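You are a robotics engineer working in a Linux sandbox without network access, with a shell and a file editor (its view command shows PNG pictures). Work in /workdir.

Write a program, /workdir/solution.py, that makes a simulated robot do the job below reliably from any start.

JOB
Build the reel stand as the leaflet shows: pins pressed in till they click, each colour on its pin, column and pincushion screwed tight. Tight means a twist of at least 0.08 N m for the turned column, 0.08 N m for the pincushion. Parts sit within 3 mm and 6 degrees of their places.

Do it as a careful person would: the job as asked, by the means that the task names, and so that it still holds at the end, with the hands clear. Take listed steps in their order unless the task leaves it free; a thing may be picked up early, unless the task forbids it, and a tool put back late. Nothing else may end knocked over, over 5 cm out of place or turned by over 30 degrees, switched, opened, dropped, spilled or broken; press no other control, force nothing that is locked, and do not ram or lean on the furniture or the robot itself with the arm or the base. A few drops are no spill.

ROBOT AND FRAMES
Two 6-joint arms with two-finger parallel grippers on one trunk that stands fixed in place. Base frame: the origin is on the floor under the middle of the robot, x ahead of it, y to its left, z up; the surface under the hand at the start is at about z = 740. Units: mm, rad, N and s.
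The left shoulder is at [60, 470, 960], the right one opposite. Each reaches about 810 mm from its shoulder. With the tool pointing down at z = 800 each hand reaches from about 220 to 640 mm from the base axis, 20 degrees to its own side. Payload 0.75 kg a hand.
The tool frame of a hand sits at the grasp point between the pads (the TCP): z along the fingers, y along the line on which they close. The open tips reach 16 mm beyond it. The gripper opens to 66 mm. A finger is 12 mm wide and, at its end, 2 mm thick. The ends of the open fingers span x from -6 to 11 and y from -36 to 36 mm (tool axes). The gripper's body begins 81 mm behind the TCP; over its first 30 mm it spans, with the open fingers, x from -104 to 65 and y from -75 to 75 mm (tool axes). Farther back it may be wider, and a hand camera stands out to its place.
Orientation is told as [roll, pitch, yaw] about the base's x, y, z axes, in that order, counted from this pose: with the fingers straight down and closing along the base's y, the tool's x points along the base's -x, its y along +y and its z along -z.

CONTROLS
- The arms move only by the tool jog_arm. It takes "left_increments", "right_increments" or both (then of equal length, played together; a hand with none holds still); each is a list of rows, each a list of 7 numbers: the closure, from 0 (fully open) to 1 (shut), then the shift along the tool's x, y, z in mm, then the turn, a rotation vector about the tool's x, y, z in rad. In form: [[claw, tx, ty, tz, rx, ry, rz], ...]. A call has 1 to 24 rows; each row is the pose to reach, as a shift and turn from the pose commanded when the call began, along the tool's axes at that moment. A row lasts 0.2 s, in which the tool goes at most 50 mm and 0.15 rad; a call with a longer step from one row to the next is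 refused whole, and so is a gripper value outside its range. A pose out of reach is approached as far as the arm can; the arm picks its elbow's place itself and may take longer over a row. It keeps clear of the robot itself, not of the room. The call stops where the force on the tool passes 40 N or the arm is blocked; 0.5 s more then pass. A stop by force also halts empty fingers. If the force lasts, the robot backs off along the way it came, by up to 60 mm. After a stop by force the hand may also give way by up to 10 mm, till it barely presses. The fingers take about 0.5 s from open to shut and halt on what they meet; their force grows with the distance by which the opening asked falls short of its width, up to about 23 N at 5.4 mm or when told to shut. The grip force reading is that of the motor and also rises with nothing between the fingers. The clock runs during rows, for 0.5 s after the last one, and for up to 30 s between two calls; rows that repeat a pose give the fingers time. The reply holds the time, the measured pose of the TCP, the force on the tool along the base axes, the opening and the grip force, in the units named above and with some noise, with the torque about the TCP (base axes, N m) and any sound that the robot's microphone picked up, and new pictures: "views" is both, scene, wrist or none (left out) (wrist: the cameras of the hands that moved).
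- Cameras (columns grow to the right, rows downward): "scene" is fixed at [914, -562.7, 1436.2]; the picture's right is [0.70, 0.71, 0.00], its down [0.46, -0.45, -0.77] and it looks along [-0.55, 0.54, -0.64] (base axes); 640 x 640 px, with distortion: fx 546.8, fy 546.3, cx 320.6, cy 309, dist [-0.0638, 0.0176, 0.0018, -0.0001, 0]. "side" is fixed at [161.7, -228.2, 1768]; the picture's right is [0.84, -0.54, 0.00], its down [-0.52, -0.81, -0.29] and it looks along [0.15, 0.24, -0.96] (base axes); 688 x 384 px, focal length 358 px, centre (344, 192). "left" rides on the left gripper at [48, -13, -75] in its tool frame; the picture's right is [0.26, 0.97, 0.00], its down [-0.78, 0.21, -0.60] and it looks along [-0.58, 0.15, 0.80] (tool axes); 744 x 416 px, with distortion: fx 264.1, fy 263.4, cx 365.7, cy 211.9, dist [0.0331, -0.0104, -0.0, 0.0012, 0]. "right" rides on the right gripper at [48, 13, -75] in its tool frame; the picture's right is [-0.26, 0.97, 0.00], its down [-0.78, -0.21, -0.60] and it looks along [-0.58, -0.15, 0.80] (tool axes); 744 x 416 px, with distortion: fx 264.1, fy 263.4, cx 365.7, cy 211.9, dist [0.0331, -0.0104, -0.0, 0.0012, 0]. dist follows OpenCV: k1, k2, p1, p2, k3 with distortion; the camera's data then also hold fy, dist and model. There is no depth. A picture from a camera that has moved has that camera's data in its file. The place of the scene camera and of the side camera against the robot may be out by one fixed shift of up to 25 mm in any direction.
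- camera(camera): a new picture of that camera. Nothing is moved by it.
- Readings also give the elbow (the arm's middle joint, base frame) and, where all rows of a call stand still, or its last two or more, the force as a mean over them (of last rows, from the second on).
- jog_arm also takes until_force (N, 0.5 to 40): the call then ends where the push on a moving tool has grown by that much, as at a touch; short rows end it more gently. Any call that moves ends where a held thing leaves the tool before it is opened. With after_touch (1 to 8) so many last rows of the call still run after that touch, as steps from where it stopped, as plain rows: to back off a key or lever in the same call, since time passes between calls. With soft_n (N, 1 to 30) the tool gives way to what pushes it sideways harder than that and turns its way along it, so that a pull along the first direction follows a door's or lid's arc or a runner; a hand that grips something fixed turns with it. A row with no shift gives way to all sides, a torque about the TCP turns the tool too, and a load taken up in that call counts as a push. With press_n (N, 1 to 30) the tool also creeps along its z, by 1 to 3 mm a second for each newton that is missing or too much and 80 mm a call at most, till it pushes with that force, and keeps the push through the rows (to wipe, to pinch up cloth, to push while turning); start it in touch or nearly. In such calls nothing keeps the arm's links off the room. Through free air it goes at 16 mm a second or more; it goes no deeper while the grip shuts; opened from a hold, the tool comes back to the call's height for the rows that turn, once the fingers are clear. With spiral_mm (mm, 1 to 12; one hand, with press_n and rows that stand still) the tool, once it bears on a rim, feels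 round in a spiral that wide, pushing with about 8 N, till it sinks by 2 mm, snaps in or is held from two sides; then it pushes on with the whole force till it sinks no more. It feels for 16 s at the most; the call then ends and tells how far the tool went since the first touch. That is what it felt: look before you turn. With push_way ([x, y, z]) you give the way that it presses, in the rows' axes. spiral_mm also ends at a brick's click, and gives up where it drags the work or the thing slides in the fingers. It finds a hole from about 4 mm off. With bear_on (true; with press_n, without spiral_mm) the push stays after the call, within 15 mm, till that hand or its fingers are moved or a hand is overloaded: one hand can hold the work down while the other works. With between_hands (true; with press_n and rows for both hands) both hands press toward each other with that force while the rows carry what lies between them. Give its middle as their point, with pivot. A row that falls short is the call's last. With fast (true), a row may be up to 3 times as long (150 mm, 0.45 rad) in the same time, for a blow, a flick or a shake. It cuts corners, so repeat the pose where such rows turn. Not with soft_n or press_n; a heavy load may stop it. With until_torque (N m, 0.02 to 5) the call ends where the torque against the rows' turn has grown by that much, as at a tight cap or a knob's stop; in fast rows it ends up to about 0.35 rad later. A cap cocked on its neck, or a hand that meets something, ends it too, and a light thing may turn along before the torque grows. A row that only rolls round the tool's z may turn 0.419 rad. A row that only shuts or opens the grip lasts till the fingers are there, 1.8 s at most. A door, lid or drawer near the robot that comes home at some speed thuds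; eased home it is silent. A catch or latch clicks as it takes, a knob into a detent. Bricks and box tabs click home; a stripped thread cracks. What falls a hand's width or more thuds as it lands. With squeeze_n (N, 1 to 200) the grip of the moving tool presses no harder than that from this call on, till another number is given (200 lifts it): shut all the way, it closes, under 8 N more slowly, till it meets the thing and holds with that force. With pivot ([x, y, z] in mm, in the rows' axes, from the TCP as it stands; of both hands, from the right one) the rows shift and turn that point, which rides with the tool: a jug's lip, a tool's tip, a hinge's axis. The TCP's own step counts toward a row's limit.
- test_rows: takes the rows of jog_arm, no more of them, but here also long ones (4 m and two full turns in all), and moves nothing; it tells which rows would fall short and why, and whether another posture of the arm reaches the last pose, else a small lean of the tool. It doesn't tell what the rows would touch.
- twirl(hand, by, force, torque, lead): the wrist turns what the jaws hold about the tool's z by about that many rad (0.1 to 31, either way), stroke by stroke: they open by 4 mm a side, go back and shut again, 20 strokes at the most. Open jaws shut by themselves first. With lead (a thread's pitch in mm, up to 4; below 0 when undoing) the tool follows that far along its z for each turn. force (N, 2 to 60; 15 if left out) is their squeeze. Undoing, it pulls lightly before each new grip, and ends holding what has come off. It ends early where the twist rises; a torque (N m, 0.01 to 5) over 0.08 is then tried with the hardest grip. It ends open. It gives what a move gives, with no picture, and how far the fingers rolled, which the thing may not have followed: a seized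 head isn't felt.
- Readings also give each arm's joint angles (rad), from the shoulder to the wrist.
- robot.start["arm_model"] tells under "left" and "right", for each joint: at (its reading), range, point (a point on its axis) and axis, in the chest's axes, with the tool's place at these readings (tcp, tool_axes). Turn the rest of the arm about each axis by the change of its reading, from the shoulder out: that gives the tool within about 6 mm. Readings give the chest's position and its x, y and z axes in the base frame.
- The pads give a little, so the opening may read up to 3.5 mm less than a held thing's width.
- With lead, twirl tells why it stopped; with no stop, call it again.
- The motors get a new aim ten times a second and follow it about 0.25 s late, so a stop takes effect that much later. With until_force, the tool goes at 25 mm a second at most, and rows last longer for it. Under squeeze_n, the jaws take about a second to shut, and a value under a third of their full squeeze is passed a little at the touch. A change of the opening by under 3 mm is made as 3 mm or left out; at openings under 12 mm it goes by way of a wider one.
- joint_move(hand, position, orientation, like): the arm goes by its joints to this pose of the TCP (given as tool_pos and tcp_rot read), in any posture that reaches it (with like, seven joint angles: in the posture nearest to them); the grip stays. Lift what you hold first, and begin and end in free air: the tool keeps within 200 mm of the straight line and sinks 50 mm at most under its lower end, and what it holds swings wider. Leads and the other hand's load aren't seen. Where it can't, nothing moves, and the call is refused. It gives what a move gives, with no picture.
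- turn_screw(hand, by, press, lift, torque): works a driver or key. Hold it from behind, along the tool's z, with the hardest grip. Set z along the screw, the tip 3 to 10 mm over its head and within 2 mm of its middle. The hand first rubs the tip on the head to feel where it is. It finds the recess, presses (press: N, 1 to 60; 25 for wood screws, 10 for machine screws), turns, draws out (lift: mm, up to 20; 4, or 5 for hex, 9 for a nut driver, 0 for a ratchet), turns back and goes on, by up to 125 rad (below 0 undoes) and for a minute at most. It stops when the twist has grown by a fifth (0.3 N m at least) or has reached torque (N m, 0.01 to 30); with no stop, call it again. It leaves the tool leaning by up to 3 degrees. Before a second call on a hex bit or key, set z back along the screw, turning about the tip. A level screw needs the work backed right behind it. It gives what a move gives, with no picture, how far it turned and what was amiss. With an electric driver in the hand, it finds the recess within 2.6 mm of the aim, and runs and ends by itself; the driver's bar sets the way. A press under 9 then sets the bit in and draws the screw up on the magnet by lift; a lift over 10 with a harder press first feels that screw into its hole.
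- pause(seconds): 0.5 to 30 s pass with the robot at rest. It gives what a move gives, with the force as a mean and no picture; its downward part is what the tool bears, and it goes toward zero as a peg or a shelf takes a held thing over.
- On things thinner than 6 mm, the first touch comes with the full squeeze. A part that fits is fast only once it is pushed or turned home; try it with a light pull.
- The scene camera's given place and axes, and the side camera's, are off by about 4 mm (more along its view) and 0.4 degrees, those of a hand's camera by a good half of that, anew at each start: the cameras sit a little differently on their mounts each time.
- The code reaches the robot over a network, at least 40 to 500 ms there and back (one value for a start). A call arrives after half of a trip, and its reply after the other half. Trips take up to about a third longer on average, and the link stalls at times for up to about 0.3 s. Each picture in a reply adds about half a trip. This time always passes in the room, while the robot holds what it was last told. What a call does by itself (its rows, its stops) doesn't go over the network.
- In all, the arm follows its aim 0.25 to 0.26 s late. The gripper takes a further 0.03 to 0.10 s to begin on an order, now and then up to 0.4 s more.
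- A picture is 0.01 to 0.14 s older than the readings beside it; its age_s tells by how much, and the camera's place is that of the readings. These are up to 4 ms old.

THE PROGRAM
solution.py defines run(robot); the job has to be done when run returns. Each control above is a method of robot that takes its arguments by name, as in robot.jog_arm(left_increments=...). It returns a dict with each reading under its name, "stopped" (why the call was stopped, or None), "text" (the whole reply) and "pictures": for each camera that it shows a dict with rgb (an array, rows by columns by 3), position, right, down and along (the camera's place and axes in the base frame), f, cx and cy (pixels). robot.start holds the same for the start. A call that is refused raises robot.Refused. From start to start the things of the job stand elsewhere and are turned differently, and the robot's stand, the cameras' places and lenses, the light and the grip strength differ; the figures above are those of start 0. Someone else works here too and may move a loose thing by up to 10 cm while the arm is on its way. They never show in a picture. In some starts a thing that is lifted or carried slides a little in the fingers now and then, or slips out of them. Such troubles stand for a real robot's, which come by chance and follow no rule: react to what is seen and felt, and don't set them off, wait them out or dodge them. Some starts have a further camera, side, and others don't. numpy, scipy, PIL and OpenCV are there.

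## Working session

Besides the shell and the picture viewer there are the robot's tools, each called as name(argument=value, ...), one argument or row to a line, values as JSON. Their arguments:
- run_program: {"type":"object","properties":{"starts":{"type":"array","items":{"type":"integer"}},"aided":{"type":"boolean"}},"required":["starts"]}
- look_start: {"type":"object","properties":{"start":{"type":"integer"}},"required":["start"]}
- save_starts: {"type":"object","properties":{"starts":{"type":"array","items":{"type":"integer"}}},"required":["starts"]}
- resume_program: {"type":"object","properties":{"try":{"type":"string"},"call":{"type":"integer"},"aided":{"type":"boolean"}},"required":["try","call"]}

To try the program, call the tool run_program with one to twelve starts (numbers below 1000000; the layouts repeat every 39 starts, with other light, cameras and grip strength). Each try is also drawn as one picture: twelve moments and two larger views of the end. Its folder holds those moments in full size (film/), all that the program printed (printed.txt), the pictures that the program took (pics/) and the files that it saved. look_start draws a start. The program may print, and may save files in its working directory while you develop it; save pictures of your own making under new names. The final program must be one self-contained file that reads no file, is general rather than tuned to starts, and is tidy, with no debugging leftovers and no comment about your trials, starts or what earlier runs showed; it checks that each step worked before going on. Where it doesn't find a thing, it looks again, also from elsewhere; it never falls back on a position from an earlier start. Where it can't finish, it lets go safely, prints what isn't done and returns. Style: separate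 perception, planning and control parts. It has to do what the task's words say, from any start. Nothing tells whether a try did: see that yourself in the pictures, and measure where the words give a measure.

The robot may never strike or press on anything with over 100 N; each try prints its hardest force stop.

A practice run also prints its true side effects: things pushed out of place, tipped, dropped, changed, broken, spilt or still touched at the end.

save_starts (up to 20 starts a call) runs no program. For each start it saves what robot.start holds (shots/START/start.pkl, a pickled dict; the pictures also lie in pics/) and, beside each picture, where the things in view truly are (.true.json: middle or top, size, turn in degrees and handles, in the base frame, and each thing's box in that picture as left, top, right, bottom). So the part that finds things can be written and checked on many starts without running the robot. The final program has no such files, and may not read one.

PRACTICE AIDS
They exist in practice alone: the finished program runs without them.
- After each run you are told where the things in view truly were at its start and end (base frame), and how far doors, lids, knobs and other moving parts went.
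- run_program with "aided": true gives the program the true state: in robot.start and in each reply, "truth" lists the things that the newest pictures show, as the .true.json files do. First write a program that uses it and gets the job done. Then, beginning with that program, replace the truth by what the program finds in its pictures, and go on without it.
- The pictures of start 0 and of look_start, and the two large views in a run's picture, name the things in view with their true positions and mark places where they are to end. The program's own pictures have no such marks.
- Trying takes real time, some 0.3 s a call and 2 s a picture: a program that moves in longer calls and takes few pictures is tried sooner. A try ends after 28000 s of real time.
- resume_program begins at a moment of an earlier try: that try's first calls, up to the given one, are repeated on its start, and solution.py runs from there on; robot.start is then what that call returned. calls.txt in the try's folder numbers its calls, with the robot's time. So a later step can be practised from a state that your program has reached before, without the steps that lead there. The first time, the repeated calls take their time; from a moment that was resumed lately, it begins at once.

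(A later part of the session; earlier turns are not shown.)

View /workdir/v/a.png

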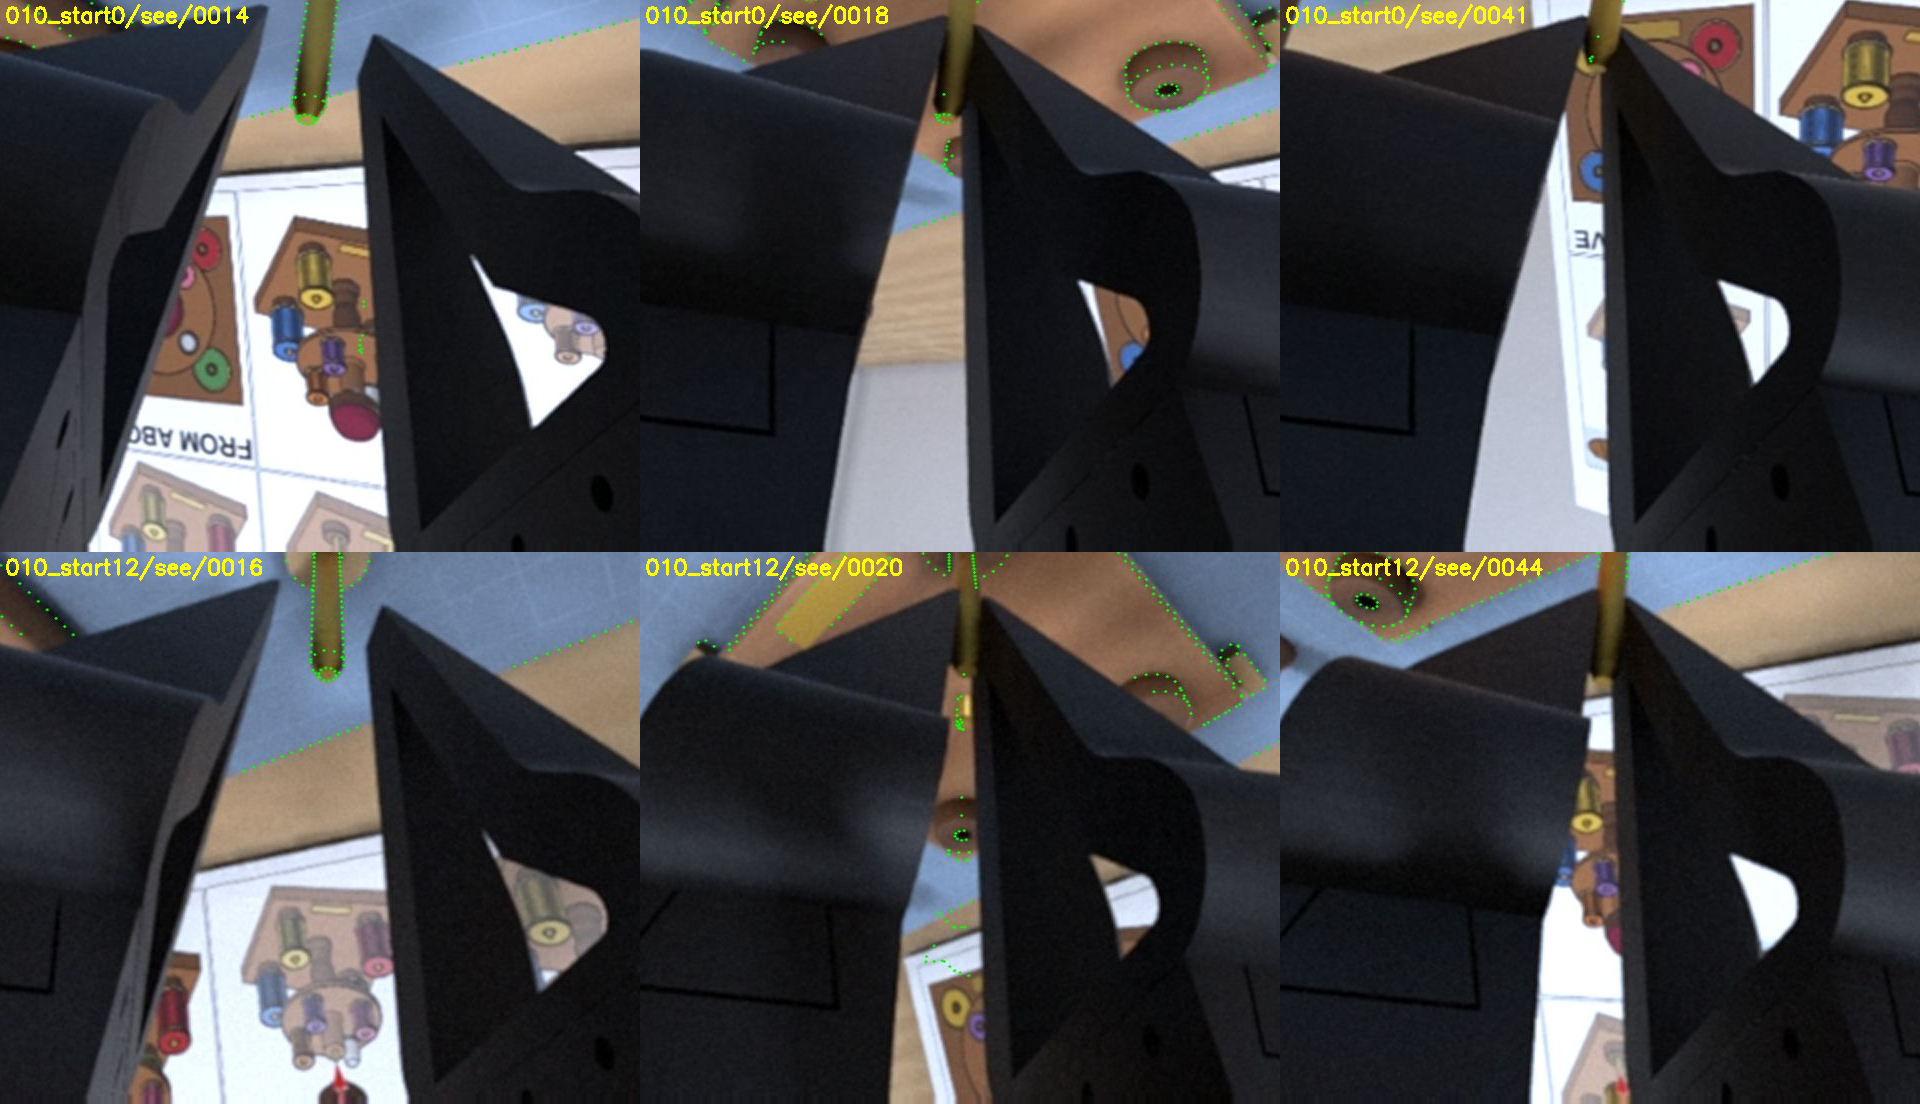

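```bash
cd /workdir; ls; wc -l src/*.py dev/*.py; cat build.sh; cat src/a_basics.py src/b_models.py
```

```text
build.sh
dev
pics
runs
shots
solution.py
src
start0
tools_m.py
v
    98 src/a_basics.py
   314 src/b_models.py
   547 src/c_perception.py
   210 src/d_planning.py
   105 src/e_control.py
   126 src/f_job.py
    92 dev/ba.py
    27 dev/c1.py
    24 dev/common.py
    24 dev/data.py
    15 dev/e1.py
    22 dev/e2.py
     8 dev/f1.py
    12 dev/f2.py
     9 dev/f3.py
    54 dev/f4.py
    32 dev/f5.py
    14 dev/fric.py
    22 dev/g1.py
    11 dev/g2.py
     5 dev/g3.py
    41 dev/geo.py
    77 dev/hook.py
    25 dev/k1.py
    18 dev/kerr.py
    45 dev/kerr2.py
    17 dev/lf.py
    34 dev/lib0.py
    59 dev/lib1.py
    29 dev/p1.py
    29 dev/p2.py
    60 dev/q1.py
     5 dev/q2.py
    38 dev/r1.py
    13 dev/t1.py
    43 dev/t2.py
   208 dev/ve.py
    22 dev/x1.py
    26 dev/x2.py
  2560 total
#!/bin/bash
# build.sh [dev files...]: joins the parts into solution.py
cd /workdir
python - "$@" <<'P'
import sys,glob
s='\n\n'.join(open(f).read() for f in sorted(glob.glob('src/[a-z]_*.py')))
for f in sys.argv[1:]: s+='\n\n'+open(f).read()
open('solution.py','w').write(s)
P
python -c "import ast;ast.parse(open('/workdir/solution.py').read())" && wc -l solution.py
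"""Builds the reel stand with two arms.

The parts of the program: models (shapes of the parts, the hand and the arm), perception (fits the
models to pictures), planning (grips, routes and paths), control (moves the arms) and the job.

Lengths are in mm. Poses are 4x4 matrices in the board frame: its origin lies on the mat under the
middle of the stand's base, x points away from the robot, y to the robot's left and z up.
"""
import itertools
from collections import namedtuple

import cv2
import numpy as np
from scipy.sparse.csgraph import shortest_path
from scipy.spatial import ConvexHull
from scipy.spatial.transform import Rotation

cv2.setNumThreads(1)
UP = np.array([0., 0., 1.])
EYE = np.eye(3)


class Trouble(Exception):
    """A step did not work out."""


def rot(vector):
    return cv2.Rodrigues(np.asarray(vector, float))[0]


def rotvec(R):
    return Rotation.from_matrix(R).as_rotvec()


def norm(v):
    return np.linalg.norm(v, axis=-1)


def unit(v):
    return v / np.maximum(norm(v), 1e-12)[..., None]


def skew(v):
    return np.cross(EYE, v)


def pose(R=EYE, p=(0, 0, 0)):
    T = np.eye(4)
    T[:3, :3], T[:3, 3] = R, p
    return T


def shift(x=0., y=0., z=0.):
    return pose(p=(x, y, z))


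def spin(angle):
    return pose(rot(UP * angle))


def inv(T):
    return pose(T[:3, :3].T, -T[:3, :3].T @ T[:3, 3])


def carry(T, points):
    return np.asarray(points, float) @ T[:3, :3].T + T[:3, 3]


def nudge(T, twist):
    """T shifted by twist[:3] and turned about its own origin by twist[3:]."""
    return pose(rot(twist[3:]) @ T[:3, :3], T[:3, 3] + twist[:3])


def twist_between(start, end):
    return np.r_[end[:3, 3] - start[:3, 3], rotvec(end[:3, :3] @ start[:3, :3].T)]


def swing(a, b):
    """The least rotation that takes the unit vector a to b."""
    axis = np.cross(a, b)
    return rot(unit(axis) * np.arctan2(norm(axis), a @ b))


def angle_between(a, b):
    return float(np.arctan2(norm(np.cross(a, b)), a @ b))


def wrap(angle):
    return (angle + np.pi) % (2 * np.pi) - np.pi


def spread(shifts, turns, axes=EYE, pivot=(0, 0, 0)):
    """Covariance of a twist, from its deviations along and about the axes through a pivot."""
    A = np.block([[axes, skew(np.asarray(pivot, float)) @ axes], [np.zeros((3, 3)), axes]])
    A = A * np.r_[np.broadcast_to(shifts, 3), np.broadcast_to(turns, 3)]
    return A @ A.T


# ======================================================================================= MODELS

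COLOURS = dict(
    mat=(100, 120, 150), table=(139, 121, 101), room=(130, 130, 135), oak=(119, 88, 70),
    walnut=(84, 63, 54), beech=(135, 116, 92), brass=(145, 120, 54), dark=(29, 16, 10),
    velvet=(90, 46, 65), red=(133, 47, 59), yellow=(162, 142, 66), green=(81, 130, 94),
    blue=(72, 110, 184), pink=(172, 95, 135), purple=(110, 85, 160), orange=(156, 99, 61),
    paper=(200, 207, 230), ceiling=(185, 188, 196), mirror=(-1, -1, -1))


class Lathe:
    """A turned solid. The profile lists (radius, height, colour up to the next point)."""

    def __init__(self, profile, at=(0, 0)):
        self.profile = np.array([point[:2] for point in profile], float)
        self.colours = np.array([COLOURS[point[2]] for point in profile[:-1]], float)
        self.at = np.array([*at, 0.])
        middle = (self.profile[:, 1].min() + self.profile[:, 1].max()) / 2
        self.centre = self.at + UP * middle
        self.radius = norm(self.profile - [0, middle]).max()
        self.steps = np.diff(self.profile, axis=0)
        self.normals = unit(self.steps[:, ::-1] * [1, -1])

    def cast(self, eye, rays):
        """Distance, normal and colour where each ray first meets the solid."""
        eye = eye - self.at
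        (r, z), (dr, dz) = self.profile[:-1].T, self.steps.T
        flat = np.abs(dz) < 1e-6
        slope = dr / np.where(flat, 1, dz)
        r_eye, rise = r + slope * (eye[2] - z), rays[:, 2:]
        a = (rays[:, :2] ** 2).sum(1)[:, None] - (slope * rise) ** 2
        b = (rays[:, :2] @ eye[:2])[:, None] - r_eye * slope * rise
        c = eye[:2] @ eye[:2] - r_eye ** 2
        with np.errstate(invalid='ignore', divide='ignore'):
            far = np.where(flat, (z - eye[2]) / rise, (-b - np.sign(dz) * np.sqrt(b * b - a * c)) / a)
            r_hit = np.hypot(eye[0] + far * rays[:, :1], eye[1] + far * rays[:, 1:2])
            share = np.where(flat, (r_hit - r) / dr, (eye[2] + far * rise - z) / dz)
            far = np.where((share >= 0) & (share <= 1) & (far > 0), far, np.inf)
        first, far = far.argmin(1), far.min(1)
        outward = unit(eye[:2] + np.minimum(far, 1e6)[:, None] * rays[:, :2])
        return far, np.c_[outward * self.normals[first, :1], self.normals[first, 1]], self.colours[first]

    def edges(self, eye, pitch):
        """Points and tangents along the rims and the outline, about pitch radians apart."""
        pitch *= max(norm(eye - self.centre), 40)
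        eye = eye - self.at
        points, tangents = [], []
        for r, z in self.profile[self.profile[:, 0] > 0]:
            n = int(np.clip(2 * np.pi * r / pitch, 10, 90))
            a = (np.arange(n) + .5) * 2 * np.pi / n
            points.append(np.c_[r * np.cos(a), r * np.sin(a), np.full(n, z)])
            tangents.append(np.c_[-np.sin(a), np.cos(a), np.zeros(n)])
        for (r, z), (dr, dz), (nr, nz) in zip(self.profile, self.steps, self.normals):
            n = int(np.hypot(dr, dz) / pitch + .5)
            grazing = (r - (eye[2] - z) * nz / max(nr, .1)) / (norm(eye[:2]) + 1e-9)
            if nr > .1 and n and abs(grazing) < 1:
                share = (np.arange(n) + .5) / n
                for a in np.arctan2(eye[1], eye[0]) + np.arccos(grazing) * np.array([1, -1]):
                    points.append(np.c_[np.outer(r + share * dr, [np.cos(a), np.sin(a)]), z + share * dz])
                    tangents.append(np.tile([dr * np.cos(a), dr * np.sin(a), dz], (n, 1)))
        return np.vstack(points) + self.at, unit(np.vstack(tangents))

    def skin(self):
        """Points all over the surface."""
        rings = []
        for start, step in zip(self.profile, self.steps):
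            for r, z in start + np.outer(np.arange(0, 1, 1 / np.ceil(norm(step) / 7)), step):
                a = np.linspace(0, 2 * np.pi, int(r) + 3, endpoint=False)
                rings.append(np.c_[r * np.cos(a), r * np.sin(a), np.full(len(a), z)])
        return np.vstack(rings) + self.at


class Hull:
    """A convex solid, given by its corners. A vague one shows no edges to rely on."""

    def __init__(self, corners, colour='dark', vague=False):
        self.corners, self.colour, self.vague = np.array(corners, float), COLOURS[colour], vague
        hull = ConvexHull(self.corners)
        self.planes = np.unique(hull.equations.round(6), axis=0)
        self.centre = (self.corners.min(0) + self.corners.max(0)) / 2
        self.radius = norm(self.corners - self.centre).max()
        self.tops = self.corners[hull.simplices[hull.equations[:, 2] > .3]]
        self.lines = [self.corners[np.delete(face, k)] for i, face in enumerate(hull.simplices)
                      for k, j in enumerate(hull.neighbors[i])
                      if j > i and hull.equations[i, :3] @ hull.equations[j, :3] < .999]

    def cast(self, eye, rays):
        rate = rays @ self.planes[:, :3].T
        with np.errstate(invalid='ignore', divide='ignore'):
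            crossing = -(self.planes[:, :3] @ eye + self.planes[:, 3]) / rate
        enter, leave = np.where(rate < 0, crossing, -np.inf), np.where(rate >= 0, crossing, np.inf).min(1)
        far = np.where((enter.max(1) > 0) & (enter.max(1) < leave), enter.max(1), np.inf)
        return far, self.planes[enter.argmax(1), :3], np.tile(np.array(self.colour, float), (len(rays), 1))

    def edges(self, eye, pitch):
        points, tangents = [np.zeros((0, 3))], [np.zeros((0, 3))]
        for a, b in [] if self.vague else self.lines:
            way = unit(b - a)
            foot = (eye - a) @ way
            off = max(norm(eye - a - foot * way), 40)
            first, last = np.arctan(-foot / off), np.arctan((norm(b - a) - foot) / off)
            n = int((last - first) / pitch + .5)
            along = foot + off * np.tan(first + (last - first) * (np.arange(n) + .5) / max(n, 1))
            points.append(a + along[:, None] * way)
            tangents.append(np.tile(way, (n, 1)))
        return np.vstack(points), np.vstack(tangents)

    def skin(self):
        """Points all over the faces that look upward, as far as they stand above the mat."""
        points = [np.zeros((0, 3))]
        for a, b, c in self.tops:
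            for p, q in np.linspace((a, b), (c, c), int(max(norm(c - a), norm(c - b)) / 9) + 2):
                points.append(np.linspace(p, q, int(norm(q - p) / 9) + 2))
        points = np.vstack(points)
        return points[points[:, 2] > 1]

    def distance(self, points):
        """No more than each point's distance from the solid; below zero inside."""
        return (points @ self.planes[:, :3].T + self.planes[:, 3]).max(-1)


def box(xs, ys, zs, colour='dark', vague=False):
    return Hull(list(itertools.product(xs, ys, zs)), colour, vague)


class Body:
    """A rigid thing: its solids, its pose T (None while not known) and that pose's covariance."""

    def __init__(self, name, solids, T=None):
        self.name, self.solids, self.T, self.cov = name, solids, T, None
        self.skin = np.vstack([solid.skin() for solid in solids])


class Part(Body):
    """A round part. Its origin is the middle of its underside and z is its axis.

    The pads take it at grip_height, where it is grip_width across. A two-way part may go either
    end up; a keyed one has to end at one turn about its axis.
    """

    def __init__(self, name, solids, grip_height, grip_width, two_way=False, keyed=False):
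        super().__init__(name, solids)
        self.radius, self.height = solids[0].profile.max(0)
        self.grip_height, self.grip_width, self.two_way, self.keyed = grip_height, grip_width, two_way, keyed

    @property
    def middle(self):
        return carry(self.T, UP * self.height / 2)

    def flipped(self, T):
        return T @ pose(np.diag([-1., 1., -1.]), UP * self.height)


TABLE_TOP = 740.                        # in the robot's base frame
MAT_X, MAT_Y, MAT_THICKNESS = (-205, 115), (-380, 380), 6.
BASE_TOP, BOSS_TOP, STUD_TOP, HOLDER_TOP = 15.4, 25.2, 28.4, 12.1
SHOULDER_OF_COLUMN, TIER_TOP, PEG_CIRCLE, HUB_TOP = 75.9, 4.7, 36.9, 37.6
BRASS_PEG_TOP, WOODEN_PEG_TOP = 25.2, 17.1
HOLDERS = [(50, 150 + 55 * k) for k in range(4)]
EASEL_HALF_WIDTH = 212

# The leaflet's plan, as signs of x and y from the middle of the stand.
LARGE_REELS = dict(red=(-1, 1), yellow=(-1, -1), green=(1, 1), blue=(1, -1))
SMALL_REELS = dict(pink=(-1, 1), purple=(-1, -1), orange=(1, -1))
THIMBLE_CORNER = (1, 1)


def socket_at(corner):
    return np.array(corner) * 45.


def peg_at(corner):
    return np.array(corner) * PEG_CIRCLE / np.sqrt(2)


def floor_at(points, border=0.):
    """Height of the mat or the table under the points."""
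    x, y = points[..., 0], points[..., 1]
    on_mat = (x > MAT_X[0] - border) & (x < MAT_X[1] + border) & (np.abs(y) < MAT_Y[1] + border)
    return np.where(on_mat, 0., -MAT_THICKNESS)


def make_board():
    solids = [box(MAT_X, MAT_Y, (-MAT_THICKNESS, 0), 'mat'),
              box((-250, 520), (-900, 900), (-40, -MAT_THICKNESS), 'table', vague=True)]
    for a, b in LARGE_REELS.values():
        solids += [box((a * 71.3, a * 77.9), (b * 57, b * 77.9), (0, 5.8), 'beech'),
                   box((a * 57, a * 71.3), (b * 71.3, b * 77.9), (0, 5.8), 'beech')]
    holder = [(9.9, 0, 'beech'), (9.9, HOLDER_TOP, 'beech'), (3.4, HOLDER_TOP, 'dark'), (3.4, .1, 'dark'), (0, .1)]
    return Body('board', solids + [Lathe(holder, at) for at in HOLDERS], pose())


def make_base():
    slab = [(a * r, b * r, z) for a, b in LARGE_REELS.values()
            for r, z in ((70, 0), (70, BASE_TOP - 1.2), (68.8, BASE_TOP))]
    stud = [(2.4, BASE_TOP, 'brass'), (2.4, STUD_TOP - .7, 'brass'), (1.7, STUD_TOP, 'brass'), (0, STUD_TOP)]
    boss = [(12.4, BASE_TOP, 'walnut'), (12.4, BOSS_TOP - .4, 'walnut'), (12, BOSS_TOP, 'walnut'),
            (3.26, BOSS_TOP, 'dark'), (3.26, 16, 'dark'), (0, 16)]
    plate = box((-64, -52), (-22.3, 22.3), (BASE_TOP - 1, BASE_TOP + .05), 'brass')
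    bosses = [Lathe(boss, socket_at(corner)) for corner in LARGE_REELS.values()]
    return Body('base', [Hull(slab, 'oak'), plate, Lathe(stud)] + bosses, pose())


def make_easel():
    section = (0, -MAT_THICKNESS), (152, 258), (190, -MAT_THICKNESS)
    corners = [(x, y, z) for y in (-EASEL_HALF_WIDTH, EASEL_HALF_WIDTH) for x, z in section]
    return Body('easel', [Hull(corners, 'paper', vague=True)])


def make_pin(name):
    profile = [(0, 0, 'brass'), (1.5, 0, 'brass'), (3, 3.1, 'brass'), (3, 53.9, 'brass'), (1.5, 57, 'brass'), (0, 57)]
    return Part(name, [Lathe(profile)], 45, 6, two_way=True)


def make_reel(colour):
    r, h, thread, label_out, label_in, bore, grip = ((17, 42, 15.7, 14.95, 4.96, 3.5, 31) if colour in LARGE_REELS
                                                     else (11.5, 28, 10.2, 9.4, 4.4, 3, 19))
    profile = [(bore, 0, 'beech'), (label_in, 0, colour), (label_out, 0, 'beech'), (r, 0, 'beech'),
               (r, 3.3, 'beech'), (thread, 3.3, colour), (thread, h - 3.3, 'beech'), (r, h - 3.3, 'beech'),
               (r, h, 'beech'), (label_out, h, colour), (label_in, h, 'beech'), (bore, h, 'dark'), (bore, 0)]
    return Part(colour + ' reel', [Lathe(profile)], grip, 2 * r, two_way=True)


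def make_column():
    wood = [(0, 0), (13.7, 0), (13.7, 2.8), (8.8, 19.8), (12.2, 30.2), (12.2, 57.9), (9.1, 64.9), (12.8, 71.7),
            (12.8, SHOULDER_OF_COLUMN)]
    rod = [(2.85, SHOULDER_OF_COLUMN, 'brass'), (2.85, 122, 'brass'), (1.85, 123, 'brass'), (0, 123)]
    return Part('column', [Lathe([(*point, 'walnut') for point in wood] + rod)], 52, 24.5)


def make_tier():
    disc = [(0, 0, 'oak'), (51.9, 0, 'oak'), (51.9, TIER_TOP, 'oak'), (11.1, TIER_TOP, 'oak'),
            (11.1, HUB_TOP, 'oak'), (3.3, HUB_TOP, 'dark'), (3.3, 1, 'dark'), (0, 1)]
    brass = [(2.1, TIER_TOP, 'brass'), (2.1, BRASS_PEG_TOP - 1, 'brass'), (1.1, BRASS_PEG_TOP, 'brass'),
             (0, BRASS_PEG_TOP)]
    wooden = [(5.8, TIER_TOP, 'beech'), (5.8, WOODEN_PEG_TOP - .7, 'beech'), (5.1, WOODEN_PEG_TOP, 'beech'),
              (0, WOODEN_PEG_TOP)]
    pegs = [Lathe(brass, peg_at(corner)) for corner in SMALL_REELS.values()] + [Lathe(wooden, peg_at(THIMBLE_CORNER))]
    return Part('upper tier', [Lathe(disc)] + pegs, 26, 22.2, keyed=True)


def make_thimble():
    profile = [(0, 3, 'dark'), (7.3, 3, 'dark'), (7.3, 0, 'mirror'), (9, 0, 'mirror'), (9, 1.6, 'mirror'),
               (8.2, 2.6, 'mirror'), (6.3, 20, 'mirror'), (0, 22)]
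    return Part('thimble', [Lathe(profile)], 14, 15)


def make_cushion():
    profile = [(0, 0, 'walnut'), (10.5, 0, 'walnut'), (10.5, 12, 'walnut'), (23.7, 12, 'walnut'),
               (23.7, 22.4, 'walnut'), (20.9, 22.4, 'velvet'), (22.2, 27, 'velvet'), (18.2, 34.7, 'velvet'),
               (11, 38.5, 'velvet'), (0, 40)]
    return Part('pincushion', [Lathe(profile)], 19.5, 47.4)


# The hand, in the tool frame. A finger's y counts from half the opening.
FULL_OPENING = 66.
PAD = np.array([4., 0., 10.])
DOWN = np.diag([-1., 1., -1.])
FINGER_TIP = [(-1.3, 0, 15.8), (10.5, 0, 16.2), (-1.3, 2.3, 15.5), (8.7, 2.4, 15.5),
              (-24.3, 6.4, -48.4), (-24.3, 27, -46), (21, 27, -46), (22, 6.4, -48)]
FINGER_KNUCKLE = [(16.3 + 11 * np.cos(a), y, -49.5 + 11 * np.sin(a))
                  for a in np.arange(12) * np.pi / 6 for y in (7, 27)]
FINGER_ROOT = list(itertools.product((-26, 18.3), (7, 28), (-81, -47.5)))
FINGER_LINES = np.array([[(9.48, 4.22, 11.29), (15.26, 16.59, -17.33)],
                         [(-2.66, .37, 11.95), (-23.19, 6.04, -45.2)],
                         [(7.33, .1, 16.22), (.95, -.04, 15.95)]])
FINGER = Hull(FINGER_TIP), Hull(FINGER_ROOT + list(itertools.product((28,), (7, 28), (-58, -40))))
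PALM = (box((-104, 65), (-75, 75), (-111, -81)), box((30, 65), (-35, 35), (-81, -68)),
        Hull(list(itertools.product((-110, 70), (-75, 75), (-111,))) +
             list(itertools.product((-40, 40), (-45, 45), (-235,)))))
PALM_OUTLINE = np.vstack([np.linspace(*line, 4) for hull in PALM for line in hull.lines])


def camera_mount(side):
    """The hand camera's nominal pose in the tool frame; side is 1 on the right and -1 on the left."""
    axes = [[-.2561 * side, -.7758, -.5767], [.9667, -.2055 * side, -.1528 * side], [0, -.5966, .8026]]
    return pose(Rotation.from_matrix(axes).as_matrix(), (47.72, 12.63 * side, -75.15))


# The arm, from its shoulder: waist, shoulder, elbow, forearm roll, wrist pitch and wrist roll.
UPPER_ARM, FOREARM, HAND_LENGTH = np.array([59.55, 0, 300]), 300., 199.7
ELBOW_STRAIGHT = np.arctan2(UPPER_ARM[0], UPPER_ARM[2])
FLANGE_TO_TOOL = np.array([[0, 0, 1.], [0, 1, 0], [-1, 0, 0]])


def forward(q):
    """The tool's pose from the shoulder, and the joints' axes and points on them."""
    waist = rot((0, 0, q[0]))
    elbow = waist @ rot((0, q[1], 0)) @ UPPER_ARM
    forearm = waist @ rot((0, q[1] + q[2] - np.pi / 2, 0))
    wrist = elbow + FOREARM * forearm[:, 0]
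    hand = forearm @ rot((q[3], 0, 0)) @ rot((0, q[4], 0))
    axes = np.array([UP, waist[:, 1], waist[:, 1], forearm[:, 0], hand[:, 1], hand[:, 0]])
    points = np.array([np.zeros(3), np.zeros(3), elbow, wrist, wrist, wrist])
    return pose(hand @ rot((q[5], 0, 0)) @ FLANGE_TO_TOOL, wrist + HAND_LENGTH * hand[:, 0]), axes, points


def inverse(T):
    """The joints that put the tool at T (one pose or a stack); not numbers where it is out of reach."""
    wrist = T[..., :3, 3] - HAND_LENGTH * T[..., :3, 2]
    upper = norm(UPPER_ARM)
    with np.errstate(invalid='ignore'):
        bend = np.arccos((norm(wrist) ** 2 - upper ** 2 - FOREARM ** 2) / (2 * upper * FOREARM))
    waist = np.arctan2(wrist[..., 1], wrist[..., 0])
    lean = (np.arctan2(norm(wrist[..., :2]), wrist[..., 2]) -
            np.arctan2(FOREARM * np.sin(bend), upper + FOREARM * np.cos(bend)))
    c, s, cw, sw = np.sin(lean + bend), -np.cos(lean + bend), np.cos(waist), np.sin(waist)
    forearm = np.stack([np.stack([cw * c, sw * c, -s], -1), np.stack([-sw, cw, 0 * cw], -1),
                        np.stack([cw * s, sw * s, c], -1)], -2)
    M = forearm @ T[..., :3, :3] @ FLANGE_TO_TOOL.T
    return np.stack([waist, lean - ELBOW_STRAIGHT, bend + ELBOW_STRAIGHT, np.arctan2(M[..., 1, 0], -M[..., 2, 0]),
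                     np.arccos(np.clip(M[..., 0, 0], -1, 1)), np.arctan2(M[..., 0, 1], M[..., 0, 2])], -1)
```

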